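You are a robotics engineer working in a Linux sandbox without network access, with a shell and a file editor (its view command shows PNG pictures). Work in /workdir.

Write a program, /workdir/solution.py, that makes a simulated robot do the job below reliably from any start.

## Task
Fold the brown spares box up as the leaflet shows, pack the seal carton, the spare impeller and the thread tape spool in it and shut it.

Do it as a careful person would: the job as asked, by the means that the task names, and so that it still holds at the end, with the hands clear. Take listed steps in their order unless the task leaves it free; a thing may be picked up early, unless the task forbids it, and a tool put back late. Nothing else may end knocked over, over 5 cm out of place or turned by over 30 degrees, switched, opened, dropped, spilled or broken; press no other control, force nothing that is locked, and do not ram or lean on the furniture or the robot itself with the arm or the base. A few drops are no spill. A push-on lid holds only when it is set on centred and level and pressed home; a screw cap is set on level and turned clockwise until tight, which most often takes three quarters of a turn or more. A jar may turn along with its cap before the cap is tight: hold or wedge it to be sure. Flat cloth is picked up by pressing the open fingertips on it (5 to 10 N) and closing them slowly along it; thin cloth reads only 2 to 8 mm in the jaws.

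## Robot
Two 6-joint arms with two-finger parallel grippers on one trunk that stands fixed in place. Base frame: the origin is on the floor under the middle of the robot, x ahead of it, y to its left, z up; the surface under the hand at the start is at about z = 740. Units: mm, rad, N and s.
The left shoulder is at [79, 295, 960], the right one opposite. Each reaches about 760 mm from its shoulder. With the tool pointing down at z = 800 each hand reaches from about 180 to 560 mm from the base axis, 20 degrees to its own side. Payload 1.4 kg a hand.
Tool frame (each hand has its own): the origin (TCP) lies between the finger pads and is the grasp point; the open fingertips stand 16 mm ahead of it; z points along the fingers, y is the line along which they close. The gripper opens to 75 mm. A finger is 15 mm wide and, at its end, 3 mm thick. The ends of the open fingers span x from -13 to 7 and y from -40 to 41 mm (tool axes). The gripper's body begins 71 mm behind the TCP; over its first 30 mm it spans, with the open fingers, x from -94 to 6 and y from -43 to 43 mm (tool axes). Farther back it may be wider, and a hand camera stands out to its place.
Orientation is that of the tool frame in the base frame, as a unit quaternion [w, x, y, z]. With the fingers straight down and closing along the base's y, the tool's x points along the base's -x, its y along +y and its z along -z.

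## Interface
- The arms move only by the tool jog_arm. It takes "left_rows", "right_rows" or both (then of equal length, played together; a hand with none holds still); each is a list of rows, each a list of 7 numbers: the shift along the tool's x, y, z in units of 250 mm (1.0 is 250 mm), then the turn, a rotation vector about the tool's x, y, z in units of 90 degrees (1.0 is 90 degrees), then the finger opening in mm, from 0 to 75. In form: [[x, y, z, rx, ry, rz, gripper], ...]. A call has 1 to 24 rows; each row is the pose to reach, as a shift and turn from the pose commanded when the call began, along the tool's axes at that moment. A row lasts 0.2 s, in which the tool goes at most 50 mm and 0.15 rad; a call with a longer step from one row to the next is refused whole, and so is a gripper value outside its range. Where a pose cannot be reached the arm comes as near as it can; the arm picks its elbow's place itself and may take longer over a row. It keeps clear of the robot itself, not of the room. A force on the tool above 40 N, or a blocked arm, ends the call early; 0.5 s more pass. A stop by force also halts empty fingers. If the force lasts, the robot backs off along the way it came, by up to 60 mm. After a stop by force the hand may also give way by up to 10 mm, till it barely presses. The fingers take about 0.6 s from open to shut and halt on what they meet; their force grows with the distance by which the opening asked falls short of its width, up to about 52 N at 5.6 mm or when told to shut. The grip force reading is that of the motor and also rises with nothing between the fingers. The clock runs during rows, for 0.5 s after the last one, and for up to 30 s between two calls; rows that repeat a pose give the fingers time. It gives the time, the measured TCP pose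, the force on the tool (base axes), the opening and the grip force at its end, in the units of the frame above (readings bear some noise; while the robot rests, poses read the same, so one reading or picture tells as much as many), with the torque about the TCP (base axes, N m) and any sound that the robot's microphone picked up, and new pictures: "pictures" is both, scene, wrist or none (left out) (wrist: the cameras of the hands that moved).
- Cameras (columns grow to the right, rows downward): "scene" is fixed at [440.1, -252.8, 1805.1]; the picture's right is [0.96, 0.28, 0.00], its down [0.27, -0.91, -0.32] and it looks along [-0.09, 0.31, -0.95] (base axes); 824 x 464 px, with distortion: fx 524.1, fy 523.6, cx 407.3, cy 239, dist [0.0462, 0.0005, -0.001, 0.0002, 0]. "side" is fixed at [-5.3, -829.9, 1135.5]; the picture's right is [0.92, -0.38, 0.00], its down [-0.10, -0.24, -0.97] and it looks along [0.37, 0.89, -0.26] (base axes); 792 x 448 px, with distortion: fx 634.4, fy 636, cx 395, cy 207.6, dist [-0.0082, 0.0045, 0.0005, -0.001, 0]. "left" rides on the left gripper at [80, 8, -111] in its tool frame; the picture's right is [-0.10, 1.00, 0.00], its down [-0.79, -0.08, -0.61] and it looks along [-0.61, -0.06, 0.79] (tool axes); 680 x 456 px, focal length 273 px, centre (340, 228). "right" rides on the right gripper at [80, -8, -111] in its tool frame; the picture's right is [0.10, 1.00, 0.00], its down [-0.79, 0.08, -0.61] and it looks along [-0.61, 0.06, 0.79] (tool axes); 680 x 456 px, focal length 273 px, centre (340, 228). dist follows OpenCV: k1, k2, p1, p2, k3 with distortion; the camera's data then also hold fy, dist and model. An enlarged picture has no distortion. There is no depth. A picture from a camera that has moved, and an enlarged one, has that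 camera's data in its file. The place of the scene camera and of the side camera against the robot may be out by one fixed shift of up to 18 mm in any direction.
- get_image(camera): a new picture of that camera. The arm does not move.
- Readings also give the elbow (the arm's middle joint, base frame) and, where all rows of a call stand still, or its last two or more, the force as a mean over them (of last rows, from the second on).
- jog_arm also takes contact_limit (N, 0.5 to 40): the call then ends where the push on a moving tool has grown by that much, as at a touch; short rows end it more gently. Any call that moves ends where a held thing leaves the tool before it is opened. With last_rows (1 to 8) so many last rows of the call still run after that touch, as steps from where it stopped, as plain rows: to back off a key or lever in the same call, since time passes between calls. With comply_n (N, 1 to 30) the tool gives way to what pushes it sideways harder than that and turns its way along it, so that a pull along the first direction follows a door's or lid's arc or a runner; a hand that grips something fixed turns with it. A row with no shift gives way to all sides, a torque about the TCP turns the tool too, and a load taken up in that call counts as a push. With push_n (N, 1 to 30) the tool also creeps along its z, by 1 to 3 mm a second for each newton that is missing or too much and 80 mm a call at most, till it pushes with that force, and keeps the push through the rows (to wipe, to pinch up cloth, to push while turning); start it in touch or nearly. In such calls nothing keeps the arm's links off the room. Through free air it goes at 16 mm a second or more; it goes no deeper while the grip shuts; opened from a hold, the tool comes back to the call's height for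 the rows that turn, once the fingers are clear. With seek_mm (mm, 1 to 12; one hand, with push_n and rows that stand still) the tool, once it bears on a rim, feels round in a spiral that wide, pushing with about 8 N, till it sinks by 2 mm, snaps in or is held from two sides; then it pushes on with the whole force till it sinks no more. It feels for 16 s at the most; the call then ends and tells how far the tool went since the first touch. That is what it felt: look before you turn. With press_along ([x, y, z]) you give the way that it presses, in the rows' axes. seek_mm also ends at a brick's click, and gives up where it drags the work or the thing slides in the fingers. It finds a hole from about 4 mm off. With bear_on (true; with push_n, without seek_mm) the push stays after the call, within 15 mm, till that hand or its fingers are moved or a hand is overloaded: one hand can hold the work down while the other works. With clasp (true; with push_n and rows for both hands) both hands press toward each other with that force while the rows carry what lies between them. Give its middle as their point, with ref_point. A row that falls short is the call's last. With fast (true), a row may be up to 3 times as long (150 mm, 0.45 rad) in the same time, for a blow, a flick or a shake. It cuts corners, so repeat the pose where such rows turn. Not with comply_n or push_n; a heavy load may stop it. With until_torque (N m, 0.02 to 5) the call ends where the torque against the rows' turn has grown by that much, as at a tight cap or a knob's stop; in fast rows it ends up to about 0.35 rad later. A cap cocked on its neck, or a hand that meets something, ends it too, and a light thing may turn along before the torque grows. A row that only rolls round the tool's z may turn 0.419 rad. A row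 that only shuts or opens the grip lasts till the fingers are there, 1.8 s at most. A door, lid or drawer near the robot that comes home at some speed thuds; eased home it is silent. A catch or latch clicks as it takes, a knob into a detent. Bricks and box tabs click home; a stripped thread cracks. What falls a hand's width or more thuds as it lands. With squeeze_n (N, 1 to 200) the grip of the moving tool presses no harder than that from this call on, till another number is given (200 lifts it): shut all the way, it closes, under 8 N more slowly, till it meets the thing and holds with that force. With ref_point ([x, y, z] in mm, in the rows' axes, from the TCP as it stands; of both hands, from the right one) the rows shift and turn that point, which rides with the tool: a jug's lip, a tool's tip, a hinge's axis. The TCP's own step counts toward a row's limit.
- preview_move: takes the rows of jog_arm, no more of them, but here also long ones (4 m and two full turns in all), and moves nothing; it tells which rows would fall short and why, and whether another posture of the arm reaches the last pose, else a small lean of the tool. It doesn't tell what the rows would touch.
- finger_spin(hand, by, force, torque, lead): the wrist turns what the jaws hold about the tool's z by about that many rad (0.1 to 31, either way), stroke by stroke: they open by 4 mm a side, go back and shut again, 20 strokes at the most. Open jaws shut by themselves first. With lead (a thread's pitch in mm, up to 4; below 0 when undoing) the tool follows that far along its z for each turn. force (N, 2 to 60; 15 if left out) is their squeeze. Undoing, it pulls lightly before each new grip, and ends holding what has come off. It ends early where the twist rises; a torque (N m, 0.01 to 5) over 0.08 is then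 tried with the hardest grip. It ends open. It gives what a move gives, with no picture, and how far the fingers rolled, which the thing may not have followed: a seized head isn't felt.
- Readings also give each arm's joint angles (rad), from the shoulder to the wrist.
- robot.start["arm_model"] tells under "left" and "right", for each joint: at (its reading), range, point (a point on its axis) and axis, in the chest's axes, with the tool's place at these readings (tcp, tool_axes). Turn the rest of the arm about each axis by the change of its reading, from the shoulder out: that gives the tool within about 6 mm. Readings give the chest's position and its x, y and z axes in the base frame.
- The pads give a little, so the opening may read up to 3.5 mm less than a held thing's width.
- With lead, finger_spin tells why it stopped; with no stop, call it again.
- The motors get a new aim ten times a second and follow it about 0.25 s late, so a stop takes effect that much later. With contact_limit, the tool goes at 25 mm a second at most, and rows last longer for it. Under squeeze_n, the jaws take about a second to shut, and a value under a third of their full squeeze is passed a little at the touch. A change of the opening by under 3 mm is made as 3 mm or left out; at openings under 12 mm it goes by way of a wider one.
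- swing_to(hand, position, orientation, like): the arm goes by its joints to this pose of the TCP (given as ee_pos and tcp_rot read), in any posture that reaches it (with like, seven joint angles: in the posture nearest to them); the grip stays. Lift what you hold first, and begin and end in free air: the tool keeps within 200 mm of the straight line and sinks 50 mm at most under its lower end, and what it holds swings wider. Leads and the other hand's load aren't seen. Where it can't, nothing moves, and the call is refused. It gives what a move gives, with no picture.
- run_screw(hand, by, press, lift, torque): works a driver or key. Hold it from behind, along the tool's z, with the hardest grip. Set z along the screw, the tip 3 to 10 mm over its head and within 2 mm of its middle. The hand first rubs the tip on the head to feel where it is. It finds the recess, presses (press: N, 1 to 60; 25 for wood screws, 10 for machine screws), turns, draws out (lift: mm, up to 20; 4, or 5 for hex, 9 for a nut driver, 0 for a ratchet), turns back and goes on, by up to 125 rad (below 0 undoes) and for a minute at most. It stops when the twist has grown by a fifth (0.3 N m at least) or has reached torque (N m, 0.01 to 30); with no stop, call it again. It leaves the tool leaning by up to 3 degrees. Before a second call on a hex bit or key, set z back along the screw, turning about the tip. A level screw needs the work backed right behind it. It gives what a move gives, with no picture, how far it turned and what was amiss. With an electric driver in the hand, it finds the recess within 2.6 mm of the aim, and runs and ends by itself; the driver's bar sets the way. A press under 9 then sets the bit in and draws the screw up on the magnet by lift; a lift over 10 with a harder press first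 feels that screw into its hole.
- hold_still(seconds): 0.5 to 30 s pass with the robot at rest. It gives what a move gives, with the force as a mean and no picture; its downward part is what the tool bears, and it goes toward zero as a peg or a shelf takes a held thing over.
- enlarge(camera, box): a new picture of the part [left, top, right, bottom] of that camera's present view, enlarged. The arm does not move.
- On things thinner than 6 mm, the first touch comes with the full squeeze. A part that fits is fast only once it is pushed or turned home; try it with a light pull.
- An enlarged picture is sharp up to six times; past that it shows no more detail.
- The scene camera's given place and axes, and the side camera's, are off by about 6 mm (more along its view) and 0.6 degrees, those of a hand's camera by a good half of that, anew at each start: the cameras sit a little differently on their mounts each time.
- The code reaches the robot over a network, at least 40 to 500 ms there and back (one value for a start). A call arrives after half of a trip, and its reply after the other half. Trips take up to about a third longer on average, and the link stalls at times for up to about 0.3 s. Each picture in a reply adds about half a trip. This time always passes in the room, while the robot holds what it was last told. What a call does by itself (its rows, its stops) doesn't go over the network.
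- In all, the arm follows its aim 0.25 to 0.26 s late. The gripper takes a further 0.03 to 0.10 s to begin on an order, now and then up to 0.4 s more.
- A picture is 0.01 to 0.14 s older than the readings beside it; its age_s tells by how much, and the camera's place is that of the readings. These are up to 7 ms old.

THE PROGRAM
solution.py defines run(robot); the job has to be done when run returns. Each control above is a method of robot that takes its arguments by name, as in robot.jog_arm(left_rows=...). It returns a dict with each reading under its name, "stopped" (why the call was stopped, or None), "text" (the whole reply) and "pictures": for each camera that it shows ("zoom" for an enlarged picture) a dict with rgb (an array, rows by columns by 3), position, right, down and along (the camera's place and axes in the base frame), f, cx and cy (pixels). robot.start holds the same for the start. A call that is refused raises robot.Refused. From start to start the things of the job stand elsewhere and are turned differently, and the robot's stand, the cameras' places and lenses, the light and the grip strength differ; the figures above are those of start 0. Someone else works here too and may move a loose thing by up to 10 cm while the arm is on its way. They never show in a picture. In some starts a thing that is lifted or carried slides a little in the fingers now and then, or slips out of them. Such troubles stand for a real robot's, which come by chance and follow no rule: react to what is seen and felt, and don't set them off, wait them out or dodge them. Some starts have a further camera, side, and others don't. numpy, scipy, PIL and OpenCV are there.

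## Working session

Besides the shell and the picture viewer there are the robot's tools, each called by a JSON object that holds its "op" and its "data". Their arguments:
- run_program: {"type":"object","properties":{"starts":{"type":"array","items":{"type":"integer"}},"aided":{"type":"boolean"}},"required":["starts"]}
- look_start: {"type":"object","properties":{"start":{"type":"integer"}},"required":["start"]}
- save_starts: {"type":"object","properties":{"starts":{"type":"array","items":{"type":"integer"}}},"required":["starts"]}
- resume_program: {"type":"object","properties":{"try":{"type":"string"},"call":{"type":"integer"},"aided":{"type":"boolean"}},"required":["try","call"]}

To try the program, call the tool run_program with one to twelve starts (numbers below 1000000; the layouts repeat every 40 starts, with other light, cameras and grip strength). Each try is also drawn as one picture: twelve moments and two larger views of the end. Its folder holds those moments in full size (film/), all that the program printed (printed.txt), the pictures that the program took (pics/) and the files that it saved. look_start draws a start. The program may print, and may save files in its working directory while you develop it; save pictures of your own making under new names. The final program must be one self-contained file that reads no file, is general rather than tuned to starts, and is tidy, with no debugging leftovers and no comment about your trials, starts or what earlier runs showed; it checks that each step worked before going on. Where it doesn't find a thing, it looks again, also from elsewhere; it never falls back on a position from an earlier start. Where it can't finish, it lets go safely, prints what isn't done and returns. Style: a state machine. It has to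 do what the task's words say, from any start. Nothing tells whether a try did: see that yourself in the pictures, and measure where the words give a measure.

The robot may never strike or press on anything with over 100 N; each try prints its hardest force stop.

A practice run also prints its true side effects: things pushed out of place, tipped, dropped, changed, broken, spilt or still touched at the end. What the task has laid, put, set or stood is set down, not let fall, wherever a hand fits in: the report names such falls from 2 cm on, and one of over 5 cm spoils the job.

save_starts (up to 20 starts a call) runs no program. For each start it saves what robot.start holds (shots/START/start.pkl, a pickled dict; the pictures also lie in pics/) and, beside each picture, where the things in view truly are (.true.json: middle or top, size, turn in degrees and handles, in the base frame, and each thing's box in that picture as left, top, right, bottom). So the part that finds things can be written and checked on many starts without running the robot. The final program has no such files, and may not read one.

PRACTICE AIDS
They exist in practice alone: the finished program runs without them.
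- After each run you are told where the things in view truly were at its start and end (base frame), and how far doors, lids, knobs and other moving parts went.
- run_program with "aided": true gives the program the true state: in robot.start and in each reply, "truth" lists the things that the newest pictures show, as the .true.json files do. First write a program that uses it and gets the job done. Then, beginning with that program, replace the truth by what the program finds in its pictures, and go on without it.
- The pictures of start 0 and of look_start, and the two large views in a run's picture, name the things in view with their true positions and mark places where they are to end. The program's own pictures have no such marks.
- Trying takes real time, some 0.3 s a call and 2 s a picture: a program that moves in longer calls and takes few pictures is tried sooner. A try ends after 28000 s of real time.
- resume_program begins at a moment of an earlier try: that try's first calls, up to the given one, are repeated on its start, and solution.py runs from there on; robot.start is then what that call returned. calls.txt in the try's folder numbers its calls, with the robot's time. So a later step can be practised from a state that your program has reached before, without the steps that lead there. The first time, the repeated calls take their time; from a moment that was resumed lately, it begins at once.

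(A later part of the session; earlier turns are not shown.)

View /workdir/m.png

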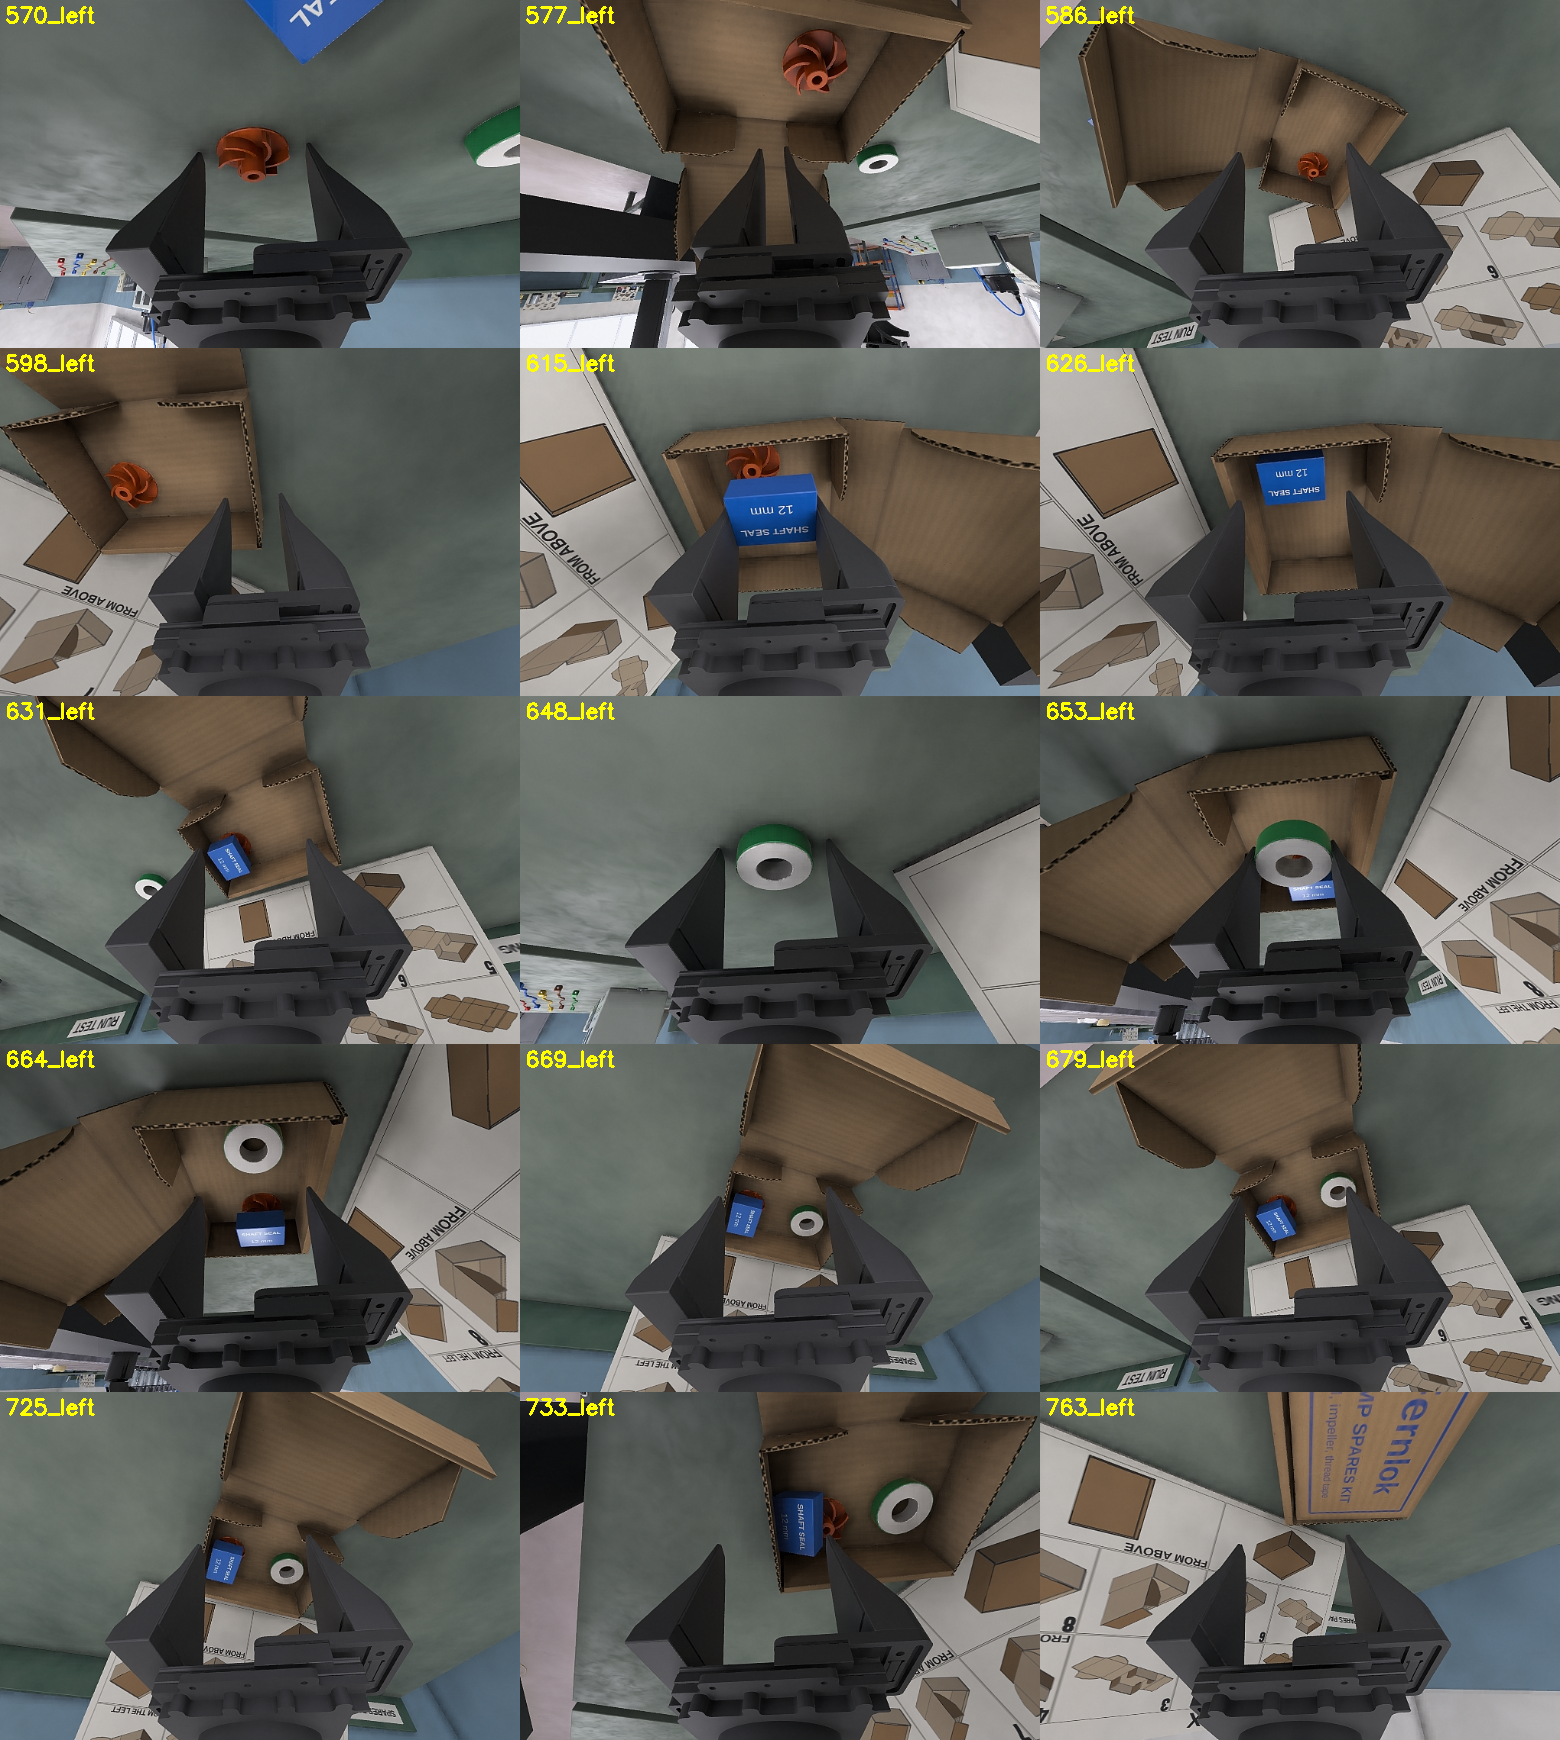

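```bash
cd /workdir && sed -n '2020,2400p' solution.py
```

```text
        rig.settle(hand, 2)
        rig.touch_down(hand)
        for _ in range(2):
            here = rig.tip(hand)[0]
            place = self.scout.sight(part, rig.glance(hand), tip[2] - here[2])
            off = np.zeros(3) if place is None else (tip - here + place - part.place) * [1, 1, 0]
            if abs(off @ np.cross(R[:, 1], Z)) < 4 or np.linalg.norm(off) > 25:
                break
            rig.shift(hand, 10 * Z, off)
            rig.touch_down(hand)

    def pick(self, hand, part, take):
        rig, arm = self.rig, self.rig.arms[hand]
        rig.park(other(hand))
        self.failed.append((hand, *take.pose(part.place)))      # until it has worked
        rig.travel(hand, *take.pose(part.place, self.ABOVE), 75)
        self.confirm(hand, part)
        self.straddle(hand, part, take)
        rig.move(hand, dict(grip=0, rows=7), squeeze_n=rig.PART_SQUEEZE)
        place, (tip, R) = part.place, take.pose(part.place)
        self.scout.put_down(part, None)
        if not -9 < arm.gap - np.ptp(part.corners @ heading(take.direction + 90)) < 4:
            raise Trouble(f'the {part.name} is not between the fingers')
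        arm.load = (part.points(place) - tip) @ R + TIP * Z
        rig.move(hand, dict(tip=tip + 34 * Z, step=10))
        self.still_holds(hand, part)
        self.failed.pop()

    def still_holds(self, hand, part):
        if self.rig.arms[hand].gap < 25:
            raise Trouble(f'the {part.name} has slipped out of the fingers')

    def release(self, hand, gap, up):
        arm = self.rig.arms[hand]
        arm.grip, arm.load = arm.gap, None
        self.rig.move(hand, dict(grip=gap), dict(rows=3), squeeze_n=200)
        self.rig.move(hand, dict(tip=self.rig.tip(hand)[0] + up * Z, step=10))

    def set_down(self, hand, part, take, place):
        """False, with the part still in the hand, if there is no bench to be felt."""
        self.failed.append((hand, *take.pose(place)))
        self.rig.travel(hand, *take.pose(place, 34), 0)
        self.still_holds(hand, part)
        self.rig.move(hand, dict(tip=take.pose(place, 6)[0], step=8))
        if not self.rig.touch_down(hand):
            self.rig.move(hand, dict(tip=take.pose(place, 34)[0], step=8))
            return False
        self.release(hand, 75, self.ABOVE)
        self.scout.put_down(part, place)
        self.confirm(hand, part)
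        self.failed.pop()
        return True

    def move_aside(self, part):
        """Lays a part far to the right, where it is out of the way and handy to pack; False if no hand can take it."""
        for each in self.scout.parts:
            self.scout.locate(each)
        (x0, y0), (x1, y1) = self.scout.bench
        spots = np.mgrid[y0 + 100:y1 - 100:25, max(x0 + 70, 290):x1 - 55:25].reshape(2, -1).T[:, ::-1]
        for hand in HANDS[::-1]:
            trees, foot = self.trees(hand, part), self.rig.arms[hand].chain.foot
            takes = self.takes(hand, part, self.LEANS, trees, False)
            for spot in spots[trees[0].query(np.insert(spots, 2, BENCH, axis=1))[0] > 75] if takes else ():
                for take, swerve in product(takes[:4], (0, 45, -45, 90, -90)):
                    place = np.array([*spot, np.arctan2(*(foot[:2] - spot)[::-1]) + rad(swerve - take.direction)])
                    if all(self.worth(hand, [t.pose(place), t.pose(place, self.ABOVE)], 75, trees) > 42
                           for t in (take, Take(take.direction * part.is_round, 15))):
                        self.carry(hand, part, take, place)
                        return True
        return False

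    def carry(self, hand, part, take, place):
        self.goes[part] += 1
        origin = part.place
        self.pick(hand, part, take)
        if self.set_down(hand, part, take, place):
            part.aside = place
        else:
            self.scout.bench[0, 1] = max(self.scout.bench[0, 1], place[1] + 20)
            self.set_down(hand, part, take, origin)

    def pull(self, part):
        """Hooks the shut fingertips into a part that lies too far off and draws it nearer."""
        rig, hand = self.rig, self.scout.nearer_hand(part.points(part.place).mean(0))
        trees, home = self.trees(hand, part), unit([*rig.arms[hand].chain.foot[:2] - part.place[:2], 0])

        def tips(R):
            tip = np.array([*part.place[:2], BENCH + part.height - 4]) - (part.catch(-home)
                                                                          + 14) * home + 2 * R[:, 0] * [1, 1, 0]
            return tip + 40 * Z + 25 * home, tip, tip + 90 * home, tip + 100 * home + 50 * Z

        turns = [upright(home, lean) @ turn(Z, rad(roll)) for lean in (36, 42, 48, 54, 60) for roll in (-90, 90, -65, 65)]
        worth = [min(self.worth(hand, [(tip, R) for tip in tips(R)], 0, trees), 45) for R in turns]
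        if not max(worth):
            raise Trouble(f'the {part.name} is out of reach')
        R = turns[np.argmax(worth)]
        rig.park(other(hand))
        rig.travel(hand, tips(R)[0], R, 75)
        self.confirm(hand, part)
        _, hooked, nearer, off = tips(R)
        rig.move(hand, dict(tip=hooked + 16 * Z, grip=0, rows=5))
        rig.settle(hand, 2)
        rig.move(hand, dict(tip=hooked + 6 * Z, step=3))
        rig.touch_down(hand)
        rig.shift(hand, nearer - hooked)
        rig.move(hand, dict(tip=nearer + 20 * Z, step=4), dict(tip=off, step=10), dict(grip=75, rows=3))
        self.scout.put_down(part, None)
        self.scout.spot_parts(rig.glance(hand))

    def clear_away(self):
        """Moves aside that part which lies most in the way; False if there is none left."""
        loose = [part for part in self.scout.parts if part.place is not None and part.spot is None]
        loose = [part for part in loose if not part.lies_near(part.aside, 40) and self.goes[part] < 4]
        return any(map(self.move_aside, sorted(loose, key=lambda part: np.linalg.norm(part.place[:2] - (400, 50)))))


class Folder:
    """The steps that are done on the box."""

    def __init__(self, rig, scout):
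        self.rig, self.belief, self.scout, self.planner = rig, rig.belief, scout, Planner(rig, scout)
        self.carrier = Carrier(rig, scout)
        self.outcomes = ()
        self.tight = []     # sides that may be in a wing's way
        self.reseated = Counter()
        self.lid_went_down = False

    def leg(self, pose, **options):
        R, t = self.belief.box()
        return dict(tip=R @ pose[0] + t, R=R @ pose[1], **options)

    def local(self, point):
        R, t = self.belief.box()
        return (point - t) @ R

    def miss(self, hand, pose):
        """How far the fingertips are from a pose, in the box frame."""
        return self.local(self.rig.tip(hand)[0]) - pose[0]

    def insist(self, hand, pose, direction):
        """Pushes harder along a direction of the box frame while a crease holds the fingertips back; gives by how much."""
        force, extra = self.rig.arms[hand].force, 0
        for _ in range(4):
            short = -self.miss(hand, pose) @ direction
            if short < 1.5 or extra > 3.5:
                break
            extra = min(extra + .3 + .2 * short, 4)
            self.rig.move(hand, dict(force=force + extra * self.belief.box()[0] @ direction, rows=2), dict())
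        return extra

    def approach(self, hand, pose, grip):
        """Goes to a pose by the box and looks at it from there."""
        self.rig.travel(hand, **self.leg(pose), grip=grip)
        before = self.belief.x[Belief.BOX].copy()
        self.check(hand)
        if np.linalg.norm(self.planner.change(before, self.belief.x[Belief.BOX]) * Planner.LEVER) > 22:
            raise Trouble('the box has been moved')

    def check(self, hand, guesses=({},)):
        if not self.belief.explain([self.rig.glance(hand)], guesses):
            raise Trouble('the box does not look as expected')

    def has_card(self, hand):
        if self.rig.arms[hand].gap > 4:     # the jaws may be late
            self.rig.move(hand, dict(grip=0, rows=4))
        return 1 < self.rig.arms[hand].gap < 5

    def prepare(self, ways, holding=()):
        """Chooses how to do a step, having first slid the box to where it can be done."""
        planner, self.outcomes = self.planner, ()
        planner.chosen, planner.barred = [], []
        wanted, all_ways, holding = len(holding), planner.clear_of_box(ways), planner.clear_of_box(holding)
        if not all_ways or wanted and not holding:
            raise Trouble('the box leaves the hand no room')
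        planner.pair(all_ways, holding)
        for count in range(18):
            self.scout.spot_parts(self.rig.overview())
            planner.map_room()
            ways = planner.surest(all_ways, holding) if count % 6 == 0 else ways
            here, margins = self.belief.x[Belief.BOX], (.07, .14, .22) if count else (.12,)
            choice = next(filter(None, (planner.at(here, ways, holding, margin) for margin in margins)), None)
            if choice:
                self.rig.park(other(choice[0]))
                self.outcomes = choice[1].outcomes
                planner.chosen = [(hand, way) for hand, way in zip((choice[0], other(choice[0])), choice[1:]) if way]
                return choice
            route = planner.station(ways, holding, .22) or planner.station(ways, holding, .14)
            if not route and self.carrier.clear_away():
                continue
            route = route or planner.station(ways, holding, .09)
            if route and (slide := planner.carrier(route)):
                self.slide(*slide)
                planner.barred = []
            elif not route and planner.failed:
                planner.failed = []
            elif not route:
                break
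        raise Trouble('there is no place at which the hands reach the box')

    def slide(self, goal, hand, way):
        """Slides the box over the bench: by a standing side, or under two fingertips while it is flat."""
        rig, by_side = self.rig, isinstance(way, Grasp)
        self.rig.park(other(hand))
        if by_side:
            self.approach(hand, way.pose(40), way.GAP)
            if self.belief.angles()[way.name] < 45:
                raise Trouble('the side lies too low to slide the box by')
            way.angles[way.name] = 87 if way.angles['F'] > 80 else min(self.belief.angles()[way.name] + way.rise, 87)
            rig.move(hand, self.leg(way.pose(), step=10), dict(grip=0, rows=5))
            if not self.has_card(hand):
                raise Trouble('the side is not between the fingers')
        else:
            self.hold(hand, way, 5)
        rows, path = [], self.planner.path(goal)
        force = 0 * Z if by_side else 2 * unit([*(path[-1] - path[0])[:2], 0]) - 5 * Z
        for place in path[1:]:
            self.belief.x[Belief.BOX] = place
            rows += rig.line(hand, **self.leg(way.pose()), force=force)
        rig.play(hand, rows)
        if by_side:
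            rig.move(hand, dict(rows=2), dict(grip=way.GAP - 6, rows=4), self.leg(way.pose(45)), dict(grip=75, rows=2))
            self.belief.box_nudged(way.rise / 2, way.rise / 8)
        else:
            rig.move(hand, dict(rows=2), dict(force=-2 * Z, rows=4))
            self.let_go(hand, way)
        self.measure(hand)

    def ease_out(self, name):
        hand, way, _ = self.prepare(handles([name], self.belief.angles()))
        self.slide(self.belief.x[Belief.BOX].copy(), hand, way)

    def hold(self, hand, way, press=12):
        self.approach(hand, way.pose(30), way.GAP)
        self.rig.move(hand, self.leg(way.pose(6)), self.leg(way.pose(-2), step=3))
        self.rig.move(hand, self.leg(way.pose(), force=-press * Z))
        self.belief.box_nudged(4, 1)

    def let_go(self, hand, way):
        self.rig.move(hand, dict(force=0 * Z), self.leg(way.pose(30)))
        self.belief.box_nudged(3, 1)

    def measure(self, hand, spread=8, otherwise=(), **expected):
        """Looks how far the creases stand after a step that may also have nudged the box."""
        self.belief.expect(spread, **expected)
        self.belief.box_nudged()
        self.check(hand, [{}, *otherwise])

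    def pinch(self, hand, way):
        """Lifts the edge of a flat panel so that it stays off the bench."""
        rig, arm, width, tilt = self.rig, self.rig.arms[hand], way.width, -4
        gap = width + 7
        middle = width + 4.5 - gap / 2

        def tilting_moment():
            moment = arm.moment - np.cross(TIP * arm.pose[1][:, 2] / 1000, arm.felt)
            return -moment @ self.belief.box()[0] @ way.axis

        def rolled(tilt):
            pose = way.pose(middle - gap / 2, 3, tilt, -gap / 2)
            return self.leg(pose, force=-7 / max(np.hypot(*pose[1][:2, 2]), .44) * Z, point=-way.outer * gap / 2 * Y)

        self.approach(hand, way.pose(middle, 30, tilt), 75)
        rig.move(hand, self.leg(way.pose(middle, 8, tilt), grip=gap, rows=3),
                 self.leg(way.pose(middle, -1.5, tilt), step=3))
        rig.move(hand, self.leg(way.pose(middle, 1, tilt), force=-16 * Z))
        for count in range(16):     # until both fingertips bear
            outer_bears = tilting_moment() <= -.004 * gap
            if count and not outer_bears:
                break
            tilt += .5 if outer_bears else -2
            rig.move(hand, self.leg(way.pose(middle, 1, tilt), rows=2))
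        tilt -= .5 * (tilting_moment() > .1)
        rig.move(hand, self.leg(way.pose(middle, 1, tilt), rows=2))
        rig.move(hand, dict(grip=width - 10, rows=8), squeeze_n=9 * arm.eased)      # less than makes the inner finger slide
        gap, middle = arm.gap, (self.local(rig.tip(hand)[0]) - way.origin) @ way.out - 2
        for goal, step in ((6, 1.2), (20, 3), (32, 3), (Pinch.TILT, 4)):
            if arm.gap < width - 8:
                break
            rig.move(hand, *map(rolled, between(tilt, goal, step)))
            tilt = goal
        else:
            rig.dwell(6)
        if tilt > 20:
            rig.move(hand, *map(rolled, between(tilt, 20, 5)))
        arm.grip = arm.gap
        rig.move(hand, dict(grip=75, force=0 * Z, rows=3), self.leg(way.pose(middle - gap / 2, 25, min(tilt, 15), -37)),
                 self.leg(way.pose(5, 45, 5, -37)), squeeze_n=200)
        likely = np.interp(tilt, [20, 32, Pinch.TILT], [0, 7, 18])
        self.measure(hand, 5, [{way.name: 18 * (likely < 10)}], **{way.name: likely})

    def scoop(self, hand, way):
        """Gets the outer finger under a lifted edge and shuts the jaws; gives how far from the crease the tips are."""
        rig, tilt, angle = self.rig, way.SCOOP, self.belief.angles()[way.name]
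        edge_x, edge_w = way.width * cos(angle), way.width * sin(angle)
        depth = min((edge_w - 5) / cos(tilt), 20)
        x, w, radius = edge_x + depth * sin(tilt), edge_w - depth * cos(tilt), way.width - depth

        def outer_tip(x, w, **options):
            return self.leg(way.pose(x, w, tilt, 16), **options)

        self.approach(hand, way.pose(x + 22, edge_w + 20, tilt, 16), 32)
        rig.move(hand, outer_tip(x + 10, w + 4, step=8), outer_tip(x + 6, w, step=4))
        rig.settle(hand, 1.5)
        rig.move(hand, outer_tip(x - 1, w, step=3))
        rig.settle(hand)
        rig.move(hand, dict(grip=4, rows=4), dict(), squeeze_n=10)
        rig.move(hand, self.leg(way.polar(radius - 1, 90 + tilt), step=4), dict(grip=0), dict(rows=2), squeeze_n=200)
        return radius

    def swing(self, hand, way):
        """Takes a lifted panel by its faces and bends it so far that it stays nearly upright."""
        rig, radius = self.rig, self.scoop(hand, way)
        top = way.top if way.width - radius > 10 else 75       # a shallow hold only serves to raise the edge further
        angle, held = 90 + way.SCOOP, self.has_card(hand)
        if held:
            rig.move(hand, *[self.leg(way.polar(radius, a), force=-np.interp(a, [100, 130], [3, 6]) * Z)
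                             for a in between(angle, top, 4)])
            rig.dwell(12 if top > 120 else 5)
            angle = max(springs_back_to(top), angle)
            rig.move(hand, *[self.leg(way.polar(radius, a), force=0 * Z) for a in between(top, angle, 4)])
        rig.move(hand, dict(grip=24, rows=4), self.leg(way.polar(way.width + 15, angle)), self.leg(way.viewing(), grip=75))
        if held and top == way.FULL:      # the ears have rubbed on the walls beside them
            self.belief.expect(4, **{way.name + ear: -11 for ear in 'FB'})
        self.measure(hand, 6, [{way.name: a} for a in (0, 20, 40, 62)], **{way.name: springs_back_to(top) if held else 20})
        return held and top == way.top and (top == way.FULL or self.belief.angles()[way.name] > springs_back_to(top) - 8)

    def lift_edge(self, hand, way):
        for _ in range(6):
            if way.width * sin(self.belief.angles()[way.name]) > 12.5:
                return
            self.pinch(hand, way)
        raise Trouble(f'the edge of panel {way.name} does not come up')

    def stand(self, names):
        """Stands up whichever of these sides is handiest; the first one may only be raised enough to turn the box by."""
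        angles, tops = self.belief.angles(), [Swing.FULL] + [Swing.PART] * (not self.planner.standing_sides())
        hand, way, _ = self.prepare([(Swing if angles[name] > 17 else Stand)(name, side, lean, top) for name in names
                                     for side in (1, -1) for lean in (-12, 0, 12, 25, 35) for top in tops])
        for _ in range(3):
            self.lift_edge(hand, way)
            if self.swing(hand, way):
                return
            if self.belief.angles()[way.name] < 20:     # the finger has pushed at the edge instead of getting under it
                self.pinch(hand, way)

    def lift_inner_wall(self):
        hand, way, _ = self.prepare([Pinch('I', side, lean) for side in (1, -1) for lean in (-12, 0, 12, 25, 35)])
        self.lift_edge(hand, way)

    def turn_an_ear(self, names):
        angles = self.belief.angles()
        spots = [150, 205] + ([-85, -150] if angles['I'] < 5 else [100])
        hand, way, hold = self.prepare([EarTurn(name, angles, flip, lean) for name in names for flip in (1, -1)
                                        for lean in (-12, 0, 12)], holds(*spots))
        self.rig.park(hand)
        self.hold(other(hand), hold)
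        self.turn_ear(hand, way)
        self.let_go(other(hand), hold)

    def turn_ear(self, hand, way):
        rig, side = self.rig, way.name[0]
        self.approach(hand, way.first(40), 62)
        way.angles = self.belief.angles()
        start, rest = way.start(), springs_back_to(way.TOP)
        rig.move(hand, self.leg(way.first(), step=10), dict(grip=0, rows=7))
        rig.move(hand, self.leg(way.at(start), rows=2), *[self.leg(way.at(a)) for a in between(start, way.TOP, 5)])
        self.rig.dwell(12)
        blocked = np.linalg.norm(self.miss(hand, way.at(way.TOP))) > 6
        rig.move(hand, *[self.leg(way.at(a)) for a in between(way.TOP, rest, 5)])
        rig.move(hand, dict(grip=24, rows=4), self.leg(way.at(rest, 40)), dict(grip=75, rows=2))
        self.measure(hand, 3, **{way.name: rest - 15 * blocked, side: way.SIDE})
        if blocked:
            self.planner.note_failure()

    def raise_wall(self, hand, way):
        rig, radius, inward = self.rig, self.scoop(hand, way.inner), self.belief.box()[0] @ Y
        if not self.has_card(hand):
            raise Trouble('the inner wall is not between the fingers')
        rig.move(hand, *[self.leg(way.by_inner_wall(*k[:2], radius), force=k[2] * inward - k[3] * Z)
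                         for k in filled_in(way.RISE, 5)])
        self.insist(hand, way.by_inner_wall(*way.RISE[-1, :2], radius), Y)
```

```bash
cd /workdir && for s in 374 376 377 378; do echo == $s; cat runs/132_start$s/printed.txt; ls runs/132_start$s/pics/*.png | awk -F/ '{print $NF}' | sed 's/.png//' | tail -60 | tr '\n' ' '; echo; done; cat build.py | head -40
```

```text
== 374
While standing the sides up: the box does not look as expected.
While packing the parts: the thread tape spool is not between the fingers.
The box is folded, packed and shut.
465_scene 468_left 476_left 477_scene 480_left 484_left 485_scene 489_right 494_left 509_left 510_scene 516_right 520_right 521_scene 525_right 529_left 538_left 539_scene 543_right 547_right 548_scene 553_left 563_left 564_scene 569_right 573_right 578_right 600_right 602_right 615_right 625_right 626_scene 630_right 634_right 639_right 661_right 662_scene 667_left 671_left 672_scene 677_right 682_right 688_scene 690_left 694_right 697_scene 698_scene 700_right 706_right 710_right 731_right 735_left 736_scene 737_scene 739_left 743_left 744_scene 749_right 753_left 773_left 
== 376
While standing the sides up: the box does not look as expected.
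While packing the parts: the thread tape spool is not between the fingers.
The box is folded, packed and shut.
470_left 474_right 488_right 489_scene 496_left 500_left 501_scene 505_left 510_right 522_right 523_scene 530_left 540_left 541_scene 543_left 547_left 548_scene 552_right 559_right 569_right 570_scene 574_left 578_left 579_scene 584_right 588_right 593_right 613_right 614_scene 618_left 622_left 623_scene 627_left 635_left 640_left 655_left 656_scene 659_left 663_left 664_scene 667_right 673_right 678_scene 680_left 684_right 687_scene 688_scene 690_right 696_right 701_right 718_right 722_left 723_scene 724_scene 727_left 731_left 732_scene 737_left 741_right 761_right 
== 377
While packing the parts: the thread tape spool is not between the fingers.
The box is folded, packed and shut.
433_right 445_right 446_scene 453_left 457_left 458_scene 462_right 466_left 475_left 476_scene 480_left 484_left 485_scene 489_right 498_right 499_scene 504_left 513_left 518_left 536_left 537_scene 540_left 544_left 545_scene 548_right 553_right 558_right 580_right 583_right 594_right 596_right 608_right 611_right 619_right 623_right 628_scene 630_left 634_right 637_scene 639_right 647_right 653_right 663_right 664_scene 668_left 672_left 673_scene 677_right 681_right 686_right 701_right 705_left 706_scene 707_scene 709_left 713_left 714_scene 719_right 723_left 743_left 
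== 378
While standing the sides up: the box does not look as expected.
While rolling the front wall over the ears: a move was stopped: stopped in row 4 (right hand): the arm was blocked (hand on something outside); the commanded pose is now the measured one.
The box is folded, packed and shut.
419_scene 424_left 428_left 429_scene 432_left 440_left 441_scene 444_left 449_left 450_scene 453_left 457_right 468_right 469_scene 476_left 480_left 481_scene 484_right 488_left 499_left 500_scene 506_left 510_left 511_scene 515_right 524_right 525_scene 530_left 541_left 546_left 561_left 562_scene 565_left 569_left 570_scene 572_left 580_left 585_left 608_left 613_right 620_right 625_right 635_right 636_scene 640_left 644_left 645_scene 649_right 653_right 658_right 681_right 685_left 686_scene 687_scene 689_left 693_left 694_scene 698_right 702_left 722_left 
"""python build.py -> final.py (one file); python build.py s also copies it to solution.py"""
import re,sys,ast,shutil
HEAD='''"""Folds the spares box, packs the three parts in it and shuts it.

The arms are soft and their readings are off, so a Kalman filter keeps track of the joints' offsets, the cameras'
mounts, the box's place and its creases from the card's outline in the pictures. For each step a planner picks a
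hand, a grasp and a place for the box. A state machine takes the leaflet's steps one by one and checks each of them.
"""
import re
from collections import Counter
from contextlib import suppress
from enum import Enum
from itertools import compress, islice, product

import cv2
import numpy as np
from scipy.ndimage import distance_transform_edt, map_coordinates
from scipy.sparse import csr_matrix
from scipy.sparse.csgraph import dijkstra
from scipy.spatial import cKDTree
from scipy.spatial.transform import Rotation
'''
def body(fn):
    L=open(fn).read().split('\n'); i=max(k for k,l in enumerate(L) if l.startswith(('import ','from ')))
    return '\n'.join(L[i+1:]).strip('\n')
s=HEAD+'\n'+'\n\n\n'.join(body(f) for f in('core.py','sv.py','job.py'))+'\n'
s=s.replace("    def note(self, *args, **options):\n        pass\n\n","")
s='\n'.join(l for l in s.split('\n') if not re.match(r'\s*(self\.note\(|self\.label \+?= |view\.fit = )',l) and not l.endswith('# dev'))
assert 'note(' not in s.replace('note_failure(','') and '.label' not in s
from wrap import wrap; s=wrap(s); open('final.py','w').write(s); print(len(s.split('\n')),'lines')
if 's' in sys.argv: shutil.copy('final.py','solution.py')
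```

```bash
cd /workdir && sed -n '1925,2020p' solution.py; echo ......; sed -n '2520,2848p' solution.py
```

```text
    def path(self, goal):
        """Places on the straight way from where the box is to the goal."""
        start = self.belief.x[Belief.BOX]
        change = self.change(start, goal)
        return start + np.linspace(0, 1, int(np.linalg.norm(change * self.LEVER) / 14) + 2)[:, None] * change

    def carrier(self, route):
        """The farthest place of a route to which one hand can slide the box, with that hand and its hold; or None."""
        angles, changes = self.belief.angles(), self.change(self.belief.x[Belief.BOX], np.array(route)) * self.LEVER
        by_side = handles(self.standing_sides(), angles)
        if np.linalg.norm(changes[-1]) < 3:
            holding = []
        elif not by_side or len(self.barred) > 3 and angles['F'] < 80 and abs(changes[0, 2]) < 3:
            holding, route = self.clear_of_box(holds(25)), route[:1] if by_side else route
        else:
            holding = self.clear_of_box(by_side)
        for goal in route[::-1]:
            path = self.path(goal)
            room = self.free(path)
            if goal is not route[0] and room.min() < min(room[0] - 5, 12):
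                continue
            tried = [(hand, way, *self.joints(hand, way, path)) for hand in HANDS for way in holding]
            tried = [(way.penalty + 15 * self.failures(hand, way) - min(100 * slack.min(), 30), hand, way, q)
                     for hand, way, q, slack in tried
                     if slack.min() > .08 and self.room(way.outline, path).min() > 13]
            for _, hand, way, q in sorted(tried, key=lambda entry: entry[0])[:12]:
                trees = self.things, *self.rig.parked_trees(other(hand))
                if min(self.rig.clearance(hand, k, way.GAP, trees, False) for k in q[::3, 1]) > 12:
                    self.chosen = [(hand, way)]
                    return goal, hand, way
        self.barred.append(route[0])
        return None


# ---------------------------------------------------------------- the steps

class Carrier:
    """Picks the parts up from the bench and sets them down on it."""

    ABOVE, LEANS = 58, (-25, -12, 0, 15, 25, 35, 44)

    def __init__(self, rig, scout):
        self.rig, self.scout = rig, scout
        self.failed = []        # hands with the poses at which they did not get or set down a part
        self.goes = Counter()   # how often each part was to be laid aside

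    def trees(self, hand, part, with_box=True):
        """All that a hand has to keep clear of while it handles a part."""
        R, t = self.rig.belief.box()
        things = [points for name, points in self.rig.obstacles.items() if name != part.name]
        things += [panel_points(self.rig.belief.angles()) @ R.T + t] * with_box
        return cKDTree(np.vstack(things)), *self.rig.parked_trees(other(hand))

    def worth(self, hand, poses, gap, trees, margin=.03):
        """How easily a hand gets to these poses; 0 if it does not."""
        q, slack = self.rig.arms[hand].chain.inverse(*map(np.array, zip(*poses)), self.rig.belief.offsets(hand))
        room = slack.min() > margin and min(self.rig.clearance(hand, k, gap, trees, False) for k in q)
        (tip, R), *_ = poses
        failures = sum(hand == h and np.linalg.norm(tip - t) < 25 and np.trace(R.T @ turned) > 2.8
                       for h, t, turned in self.failed)
        return (min(100 * slack.min(), 25) + 1.5 * min(room, 20)) * (room > 6) * max(1 - failures / 2, 0)

    def takes(self, hand, part, leans, trees, to_pack=True):
        """The ways in which a hand can take a part, the best first. Any will do to lay it aside."""
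        step, margin = 15 if part.is_round else 180 if to_pack else 90, .11 if to_pack else .03
        takes = [Take(direction, lean) for lean in leans for direction in range(0, 360, step)]
        worth = [self.worth(hand, [take.pose(part.place, up) for up in (0, self.ABOVE)], 75, trees, margin)
                 for take in takes]
        order = np.argsort([.3 * abs(take.lean) - w for take, w in zip(takes, worth)])
        return [takes[i] for i in order if worth[i]]

    def room_needed(self, part, lean):
        """For each hand that can take a part, at least once the box is out of its way, a tree of the room that this takes."""
        needed = {}
        for with_box, hand in product((True, False), HANDS):
            if hand not in needed and (takes := self.takes(hand, part, [lean], self.trees(hand, part, with_box))):
                chain = self.rig.arms[hand].chain
                joints = [chain.inverse(*takes[0].pose(part.place, up))[0] for up in (0, self.ABOVE)]
                needed[hand] = cKDTree(np.vstack([chain.surface(q, 75) for q in joints]))
        return needed

    def confirm(self, hand, part):
        """Looks from the hand whether the part still lies where it was."""
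        before = part.place
        if part not in self.scout.spot_parts(self.rig.glance(hand)):
            part.missed.append(before)
            self.scout.put_down(part, None)
            raise Trouble(f'the {part.name} is not where it was')
        if np.linalg.norm((part.place - before) * [1, 1, 50]) > 25:
            raise Trouble(f'the {part.name} has been moved')

    def straddle(self, hand, part, take):
        """Sets the open fingertips on the bench, on both sides of a part's middle."""
        rig, (tip, R) = self.rig, take.pose(part.place)
        rig.move(hand, dict(tip=tip + 35 * Z, R=R), dict(tip=tip + 5 * Z, step=8))
        rig.settle(hand, 2)
......
        self.release_wall(hand, way)
        rig.move(hand, self.leg(way.pose(60), grip=75))
        self.belief.expect(.1, base=0)
        self.belief.expect(3, lid=0)
        self.measure(hand, 6, [{'B': 0}, {'B': 20}], B=way.REST)

    def fold_one(self, names):
        """A wing would turn the box, so the other hand holds it; the flap only presses it on the bench."""
        rig, angles = self.rig, self.belief.angles()
        hand, way, hold = self.prepare([Fold(name, angles, flip, lean) for name in names for flip in (1, -1)
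                                        for lean in (0, 16, 32, 46)], () if 'flap' in names else wall_grasps())
        if hold:
            rig.park(hand)
            self.grasp_wall(other(hand), hold)
        self.approach(hand, way.at(way.start(), 60), 75)
        way.angles = self.belief.angles()
        start, rest = way.start(), springs_back_to(way.top)
        rig.move(hand, self.leg(way.at(start), step=10))
        rig.settle(hand, 2)
        rig.move(hand, dict(grip=4, rows=10), dict(rows=2), dict(grip=0), dict(rows=2))
        if not self.has_card(hand):
            raise Trouble(f'panel {way.name} is not between the fingers')
        rig.move(hand, *[self.leg(way.at(a)) for a in between(start, way.top, 4)])
        rig.dwell(12)
        short = not self.has_card(hand) or np.linalg.norm(self.miss(hand, way.at(way.top))) > 10
        rig.move(hand, *[self.leg(way.at(a)) for a in between(way.top, rest, 4)])
        rig.move(hand, dict(grip=30, rows=4), self.leg(way.at(rest, 35), step=10), self.leg(way.at(rest, 60), grip=75))
        if hold:
            self.release_wall(other(hand), hold)
        self.belief.expect(3, B=way.angles['B'], lid=way.angles['lid'])
        self.measure(hand, 4, way.outcomes[:4], **{way.name: rest - 25 * short})

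    def push_lid(self, hand, way, path):
        """Gives how far the fingertips end from where they should, in the box frame."""
        Rb = self.belief.box()[0]
        for a, b in zip(path, path[1:]):
            steps = np.linspace(a, b, int(np.abs(np.subtract(b, a) / [5, 5, 5, 7]).max()) + 2)[1:]
            self.rig.move(hand, *[self.leg(way.at(*k), grip=k[3], force=Rb @ way.push(*k), point=way.rear * k[3] / 2 * Y)
                                  for k in steps])
        return self.miss(hand, way.at(*path[-1]))

    def push_lid_upright(self):
        """One hand holds the front wall while the other pushes the back wall and the lid up against the ears."""
        rig, angles = self.rig, self.belief.angles()
        ways = [Shut(angles, side, lean, u) for side in (1, -1) for u in (-25, 0, 25) for lean in (-12, 0, 12, 25)]
        hand, way, hold = self.prepare(ways, wall_grasps())
        rig.park(hand)
        self.grasp_wall(other(hand), hold)
        self.approach(hand, way.at(*way.start, 70), 75)
        angles = self.belief.angles()
        start = np.array([angles['B'], angles['lid'], -35, 75])
        rig.move(hand, self.leg(way.at(*start - [3, 0, 0, 0]), step=10))
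        if self.push_lid(hand, way, [start, *way.RAISE])[1] > 6:
            raise Trouble('something keeps the lid from coming upright')
        rig.dwell(5)
        return hand, way, hold

    def lower(self, hand, way):
        """Lowers a part into the box in stages, and takes it out again if the hand comes to rest on a wall."""
        self.rig.move(hand, self.leg(way.pose(way.ABOVE - 6)))
        for up in (45, 28, 5):
            self.rig.move(hand, self.leg(way.pose(up), step=6), dict())
            if up > 5 and self.miss(hand, way.pose(up))[2] < 14:
                self.rig.settle(hand, 1.5)
            if self.miss(hand, way.pose(up))[2] > (8 if up > 5 else 20):
                self.rig.move(hand, self.leg(way.pose(way.ABOVE), step=8))
                raise Trouble('something keeps the hand from coming down into the box')

    def make_handy(self, part):
        """Brings a part to where a hand can take it in a way that also fits into the box."""
        carrier = self.carrier
        if carrier.move_aside(part):
            return
        around = cKDTree(shell([-100, -100, 0], [100, 100, 200], 20) + [*part.place[:2], BENCH])
        if carrier.failed:
            carrier.failed = []
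        elif self.planner.distance_from(around, self.belief.x[None, Belief.BOX])[0] > 14:
            carrier.pull(part)
        else:       # the box is in the way
            ways = handles('LR', self.belief.angles())
            for way in ways:
                way.reserved = dict.fromkeys(HANDS, around)
            self.prepare(ways)

    def pack(self, part):
        scout, carrier = self.scout, self.carrier
        needed = {lean: carrier.room_needed(part, lean) for lean in Put.LEANS}
        ways = [Put(part, direction, lean, needed[lean], scout.packed_beside(part)) for lean in needed if needed[lean]
                for direction in part.directions()]
        ways = [way for way in ways if way.fits]
        if not ways:
            return self.make_handy(part)
        hand, way, _ = self.prepare(ways)
        place = part.place
        take = next(iter(carrier.takes(hand, part, [way.take.lean], carrier.trees(hand, part))), None)
        if take is None:
            return None
        carrier.pick(hand, part, take)
        try:
            self.approach(hand, way.pose(way.ABOVE), 0)
            carrier.still_holds(hand, part)
            self.lower(hand, way)
        except Trouble:
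            carrier.still_holds(hand, part)
            carrier.set_down(hand, part, take, place)
            raise
        borne = self.miss(hand, way.pose(5))[2]     # by the floor or by another part
        self.leave(hand, way, part, 4 if borne < 2.5 else 8 + borne)

    def reseat(self, part):
        self.reseated[part] += 1
        ways = [Reseat(part, direction, lean, self.scout.packed_beside(part)) for lean in Put.LEANS
                for direction in part.directions()]
        hand, way, _ = self.prepare([way for way in ways if way.fits])
        self.approach(hand, way.pose(way.ABOVE), way.gap)
        self.lower(hand, way)
        self.rig.move(hand, dict(grip=0, rows=7), squeeze_n=Rig.PART_SQUEEZE)
        self.leave(hand, way, part, 9)

    def leave(self, hand, way, part, up):
        """Edges a part at some height to its place in the box, sets it down and looks whether it is there."""
        rig, scout = self.rig, self.scout
        rig.move(hand, self.leg(way.pose(up), step=3), self.leg(way.pose(up, way.final), step=3))
        if self.miss(hand, way.pose(up, way.final))[2] < 3:     # or else it does not hang free
            rig.settle(hand, 2)
        rig.move(hand, self.leg(way.pose(way.LOWEST, way.final), step=3))
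        self.carrier.release(hand, way.gap, way.ABOVE)
        self.belief.box_nudged(2, 1)
        rig.move(hand, dict(grip=75, rows=2))
        R, t = self.belief.box()
        scout.put_down(part, (R @ way.lands + t) * [1, 1, 0] + self.belief.x[Belief.BOX][2] * Z, way.lands)
        if part not in scout.spot_parts(rig.glance(hand)):
            scout.put_down(part, None)

    def shut(self):
        rig = self.rig
        hand, way, hold = self.push_lid_upright()
        path = way.CLOSE.copy()
        # then the jaws lie nearer to the crease and have to shut further
        too_high = self.push_lid(hand, way, path[:4])[2]
        path[4:7, 3] = np.clip(path[3, 3] - 1.3 * too_high - 2 * self.planner.failures(hand, way), 22, path[3, 3])
        ahead = self.push_lid(hand, way, path[3:5])[1]
        self.release_wall(other(hand), hold)
        rig.park(other(hand))
        if self.push_lid(hand, way, path[4:6])[1] > ahead + 7:
            self.tight = ['L', 'R']
            self.push_lid(hand, way, path[5:1:-1])
            raise Trouble('a wing does not go in')
        if self.push_lid(hand, way, path[5:7])[2] > 6:
            self.push_lid(hand, way, path[6:3:-1])
            raise Trouble('the flap does not go in')
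        self.push_lid(hand, way, path[6:9])
        self.press_lid(hand, way)

    def press_lid(self, hand, way):
        """Holds the lid down for a while, so that its creases take a set."""
        rig, down = self.rig, way.CLOSE[-1]
        self.push_lid(hand, way, way.CLOSE[-2:])
        rig.move(hand, self.leg(way.at(*down), force=-8 * Z))
        rig.dwell(15)
        self.lid_went_down = self.miss(hand, way.at(*down))[2] < 6
        rig.move(hand, dict(force=0 * Z, rows=3), self.leg(way.at(*down, 12), step=2),
                 self.leg(way.at(*down, 70), grip=75, step=6))
        if not self.lid_went_down:
            raise Trouble('something keeps the lid from going down')
        self.measure(hand, 3, way.outcomes[-3:-1], **way.SHUT)

    def shut_fully(self):
        hand, way, _ = self.prepare([PressShut(self.belief.angles(), side, lean, 0) for side in (1, -1)
                                     for lean in (-12, 0, 12, 25)])
        self.approach(hand, way.at(*way.CLOSE[-2], 50), 75)
        self.press_lid(hand, way)


# ---------------------------------------------------------------- the state machine

class State(Enum):
    SURVEY = 'finding the blank and the parts'
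    SIDES = 'standing the sides up'
    BACK_EARS = 'turning the back ears in'
    FRONT_EARS = 'turning the front ears in'
    FRONT_WALL = 'rolling the front wall over the ears'
    BACK_WALL = 'raising the back wall'
    WINGS = 'folding the wings and the flap'
    PACK = 'packing the parts'
    SHUT = 'shutting the lid'
    RECOVER = 'letting go and looking anew'
    DONE = 'done'


class Job:
    """Each state checks whether its step is done and passes on, or else has a go at it and stays."""

    GOES = 20       # in any one state

    def __init__(self, robot):
        self.rig = Rig(robot)
        self.belief, self.scout = self.rig.belief, Scout(self.rig)
        self.folder = Folder(self.rig, self.scout)
        self.state = self.interrupted = State.SURVEY
        self.goes, self.doubts = Counter(), []

    @property
    def troubles(self):
        """What a step may raise; a picture that makes no sense may also upset the reckoning."""
        return Trouble, self.rig.robot.Refused, ArithmeticError, LookupError, ValueError, cv2.error

    def run(self):
        while self.state is not State.DONE:
            self.goes[self.state] += 1
            if self.goes[self.state] > self.GOES * (2 if self.state is State.RECOVER else 1):
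                return self.give_up()
            try:
                self.state = getattr(self, self.state.name.lower())()
            except self.troubles as trouble:
                print(f'While {self.state.value}: {trouble}.')
                if self.state is not State.RECOVER:
                    self.interrupted = self.state
                    self.folder.planner.note_failure()
                self.state = State.RECOVER
        print('; '.join(['The box is folded, packed and shut', *self.doubts]) + '.')

    def short_of(self, **angles):
        return [name for name, angle in angles.items() if self.belief.angles()[name] < angle]

    def survey(self):
        self.scout.survey()
        return State.SIDES

    def sides(self):
        names = self.short_of(L=83, R=83)
        if not names:
            return State.BACK_EARS
        self.folder.stand(names)
        return State.SIDES

    def back_ears(self):
        names = self.short_of(LB=76, RB=76)
        if not names:
            return State.FRONT_EARS
        self.folder.turn_an_ear(names)
        return State.BACK_EARS

    def front_ears(self):
        names = self.short_of(LF=76, RF=76)
        if not names:
            return State.FRONT_WALL
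        if len(names) == 2 and self.short_of(I=13):     # later the ears would be in the hand's way
            self.folder.lift_inner_wall()
        else:
            self.folder.turn_an_ear(names)
        return State.FRONT_EARS

    def front_wall(self):
        if self.short_of(F=82) or not self.rig.clicks and self.goes[State.FRONT_WALL] <= self.GOES // 2:
            self.folder.roll()
            return State.FRONT_WALL
        if not self.rig.clicks:
            self.doubts.append('the front wall stays up, but its tabs were not heard to click home')
        self.belief.expect(.5, **Roll.LOCKED, L=89.7, R=89.7, LF=89.6, RF=89.6)
        return State.BACK_WALL

    def back_wall(self):
        if self.short_of(base=12):
            self.belief.expect(.1, base=0)
            if not self.short_of(B=28):
                return State.WINGS
        self.folder.raise_back_wall()
        return State.BACK_WALL

    def wings(self):
        names = self.short_of(LW=82, RW=82) or self.short_of(flap=62)
        if not names:
            return State.PACK
        self.folder.fold_one(names)
        return State.WINGS

    def pack(self):
        for part in self.scout.parts:
            self.scout.locate(part)
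            if part.spot is None:
                self.folder.pack(part)
                return State.PACK
        self.scout.count_packed()
        if any(part.spot is None for part in self.scout.parts):
            return State.PACK
        for part in self.scout.parts:
            if part.in_the_way() and self.folder.reseated[part] < 3:
                self.folder.reseat(part)
                return State.PACK
        return State.SHUT

    def shut(self):
        if self.folder.tight:
            self.folder.ease_out(self.folder.tight.pop())
            return State.SHUT
        if self.short_of(B=78, lid=74):
            self.folder.shut()
            return State.SHUT
        if self.short_of(B=83, lid=88) or not self.folder.lid_went_down:
            self.folder.shut_fully()
            return State.SHUT
        for hand in HANDS:
            self.rig.park(hand)
        return State.DONE

    def let_go(self):
        last = self.rig.last_moved
        for hand in (last, other(last)):
            self.rig.back_off(hand)
        for hand in (last, other(last)):
            self.rig.park(hand)

    def recover(self):
        self.let_go()
        if self.interrupted is not State.SURVEY:
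            self.scout.look_round(self.folder.outcomes)
        return self.interrupted

    def give_up(self):
        with suppress(*self.troubles):
            self.let_go()
        steps = list(State)[:-2]
        first = steps.index(self.interrupted if self.state is State.RECOVER else self.state)
        print('Not done:', '; '.join(state.value for state in steps[first:]))


def run(robot):
    Job(robot).run()
```

```bash
cd /workdir && python - <<'E'
import cv2,numpy as np
L=[(374,'677_right'),(374,'682_right'),(374,'700_right'),(374,'706_right'),(376,'667_right'),(376,'673_right'),(376,'690_right'),(376,'696_right'),(377,'619_right'),(377,'623_right'),(377,'639_right'),(377,'647_right'),(378,'530_left'),(378,'541_left'),(378,'546_left'),(378,'561_left')]
ims=[]
for s,n in L:
    im=cv2.resize(cv2.imread(f'runs/132_start{s}/pics/{n}.png'),(390,262)); cv2.putText(im,f'{s} {n}',(5,20),0,.6,(0,255,255),2); ims.append(im)
cv2.imwrite('m.png',np.vstack([np.hstack(ims[i:i+4]) for i in range(0,16,4)]))
E
```

```text
(no output)
```

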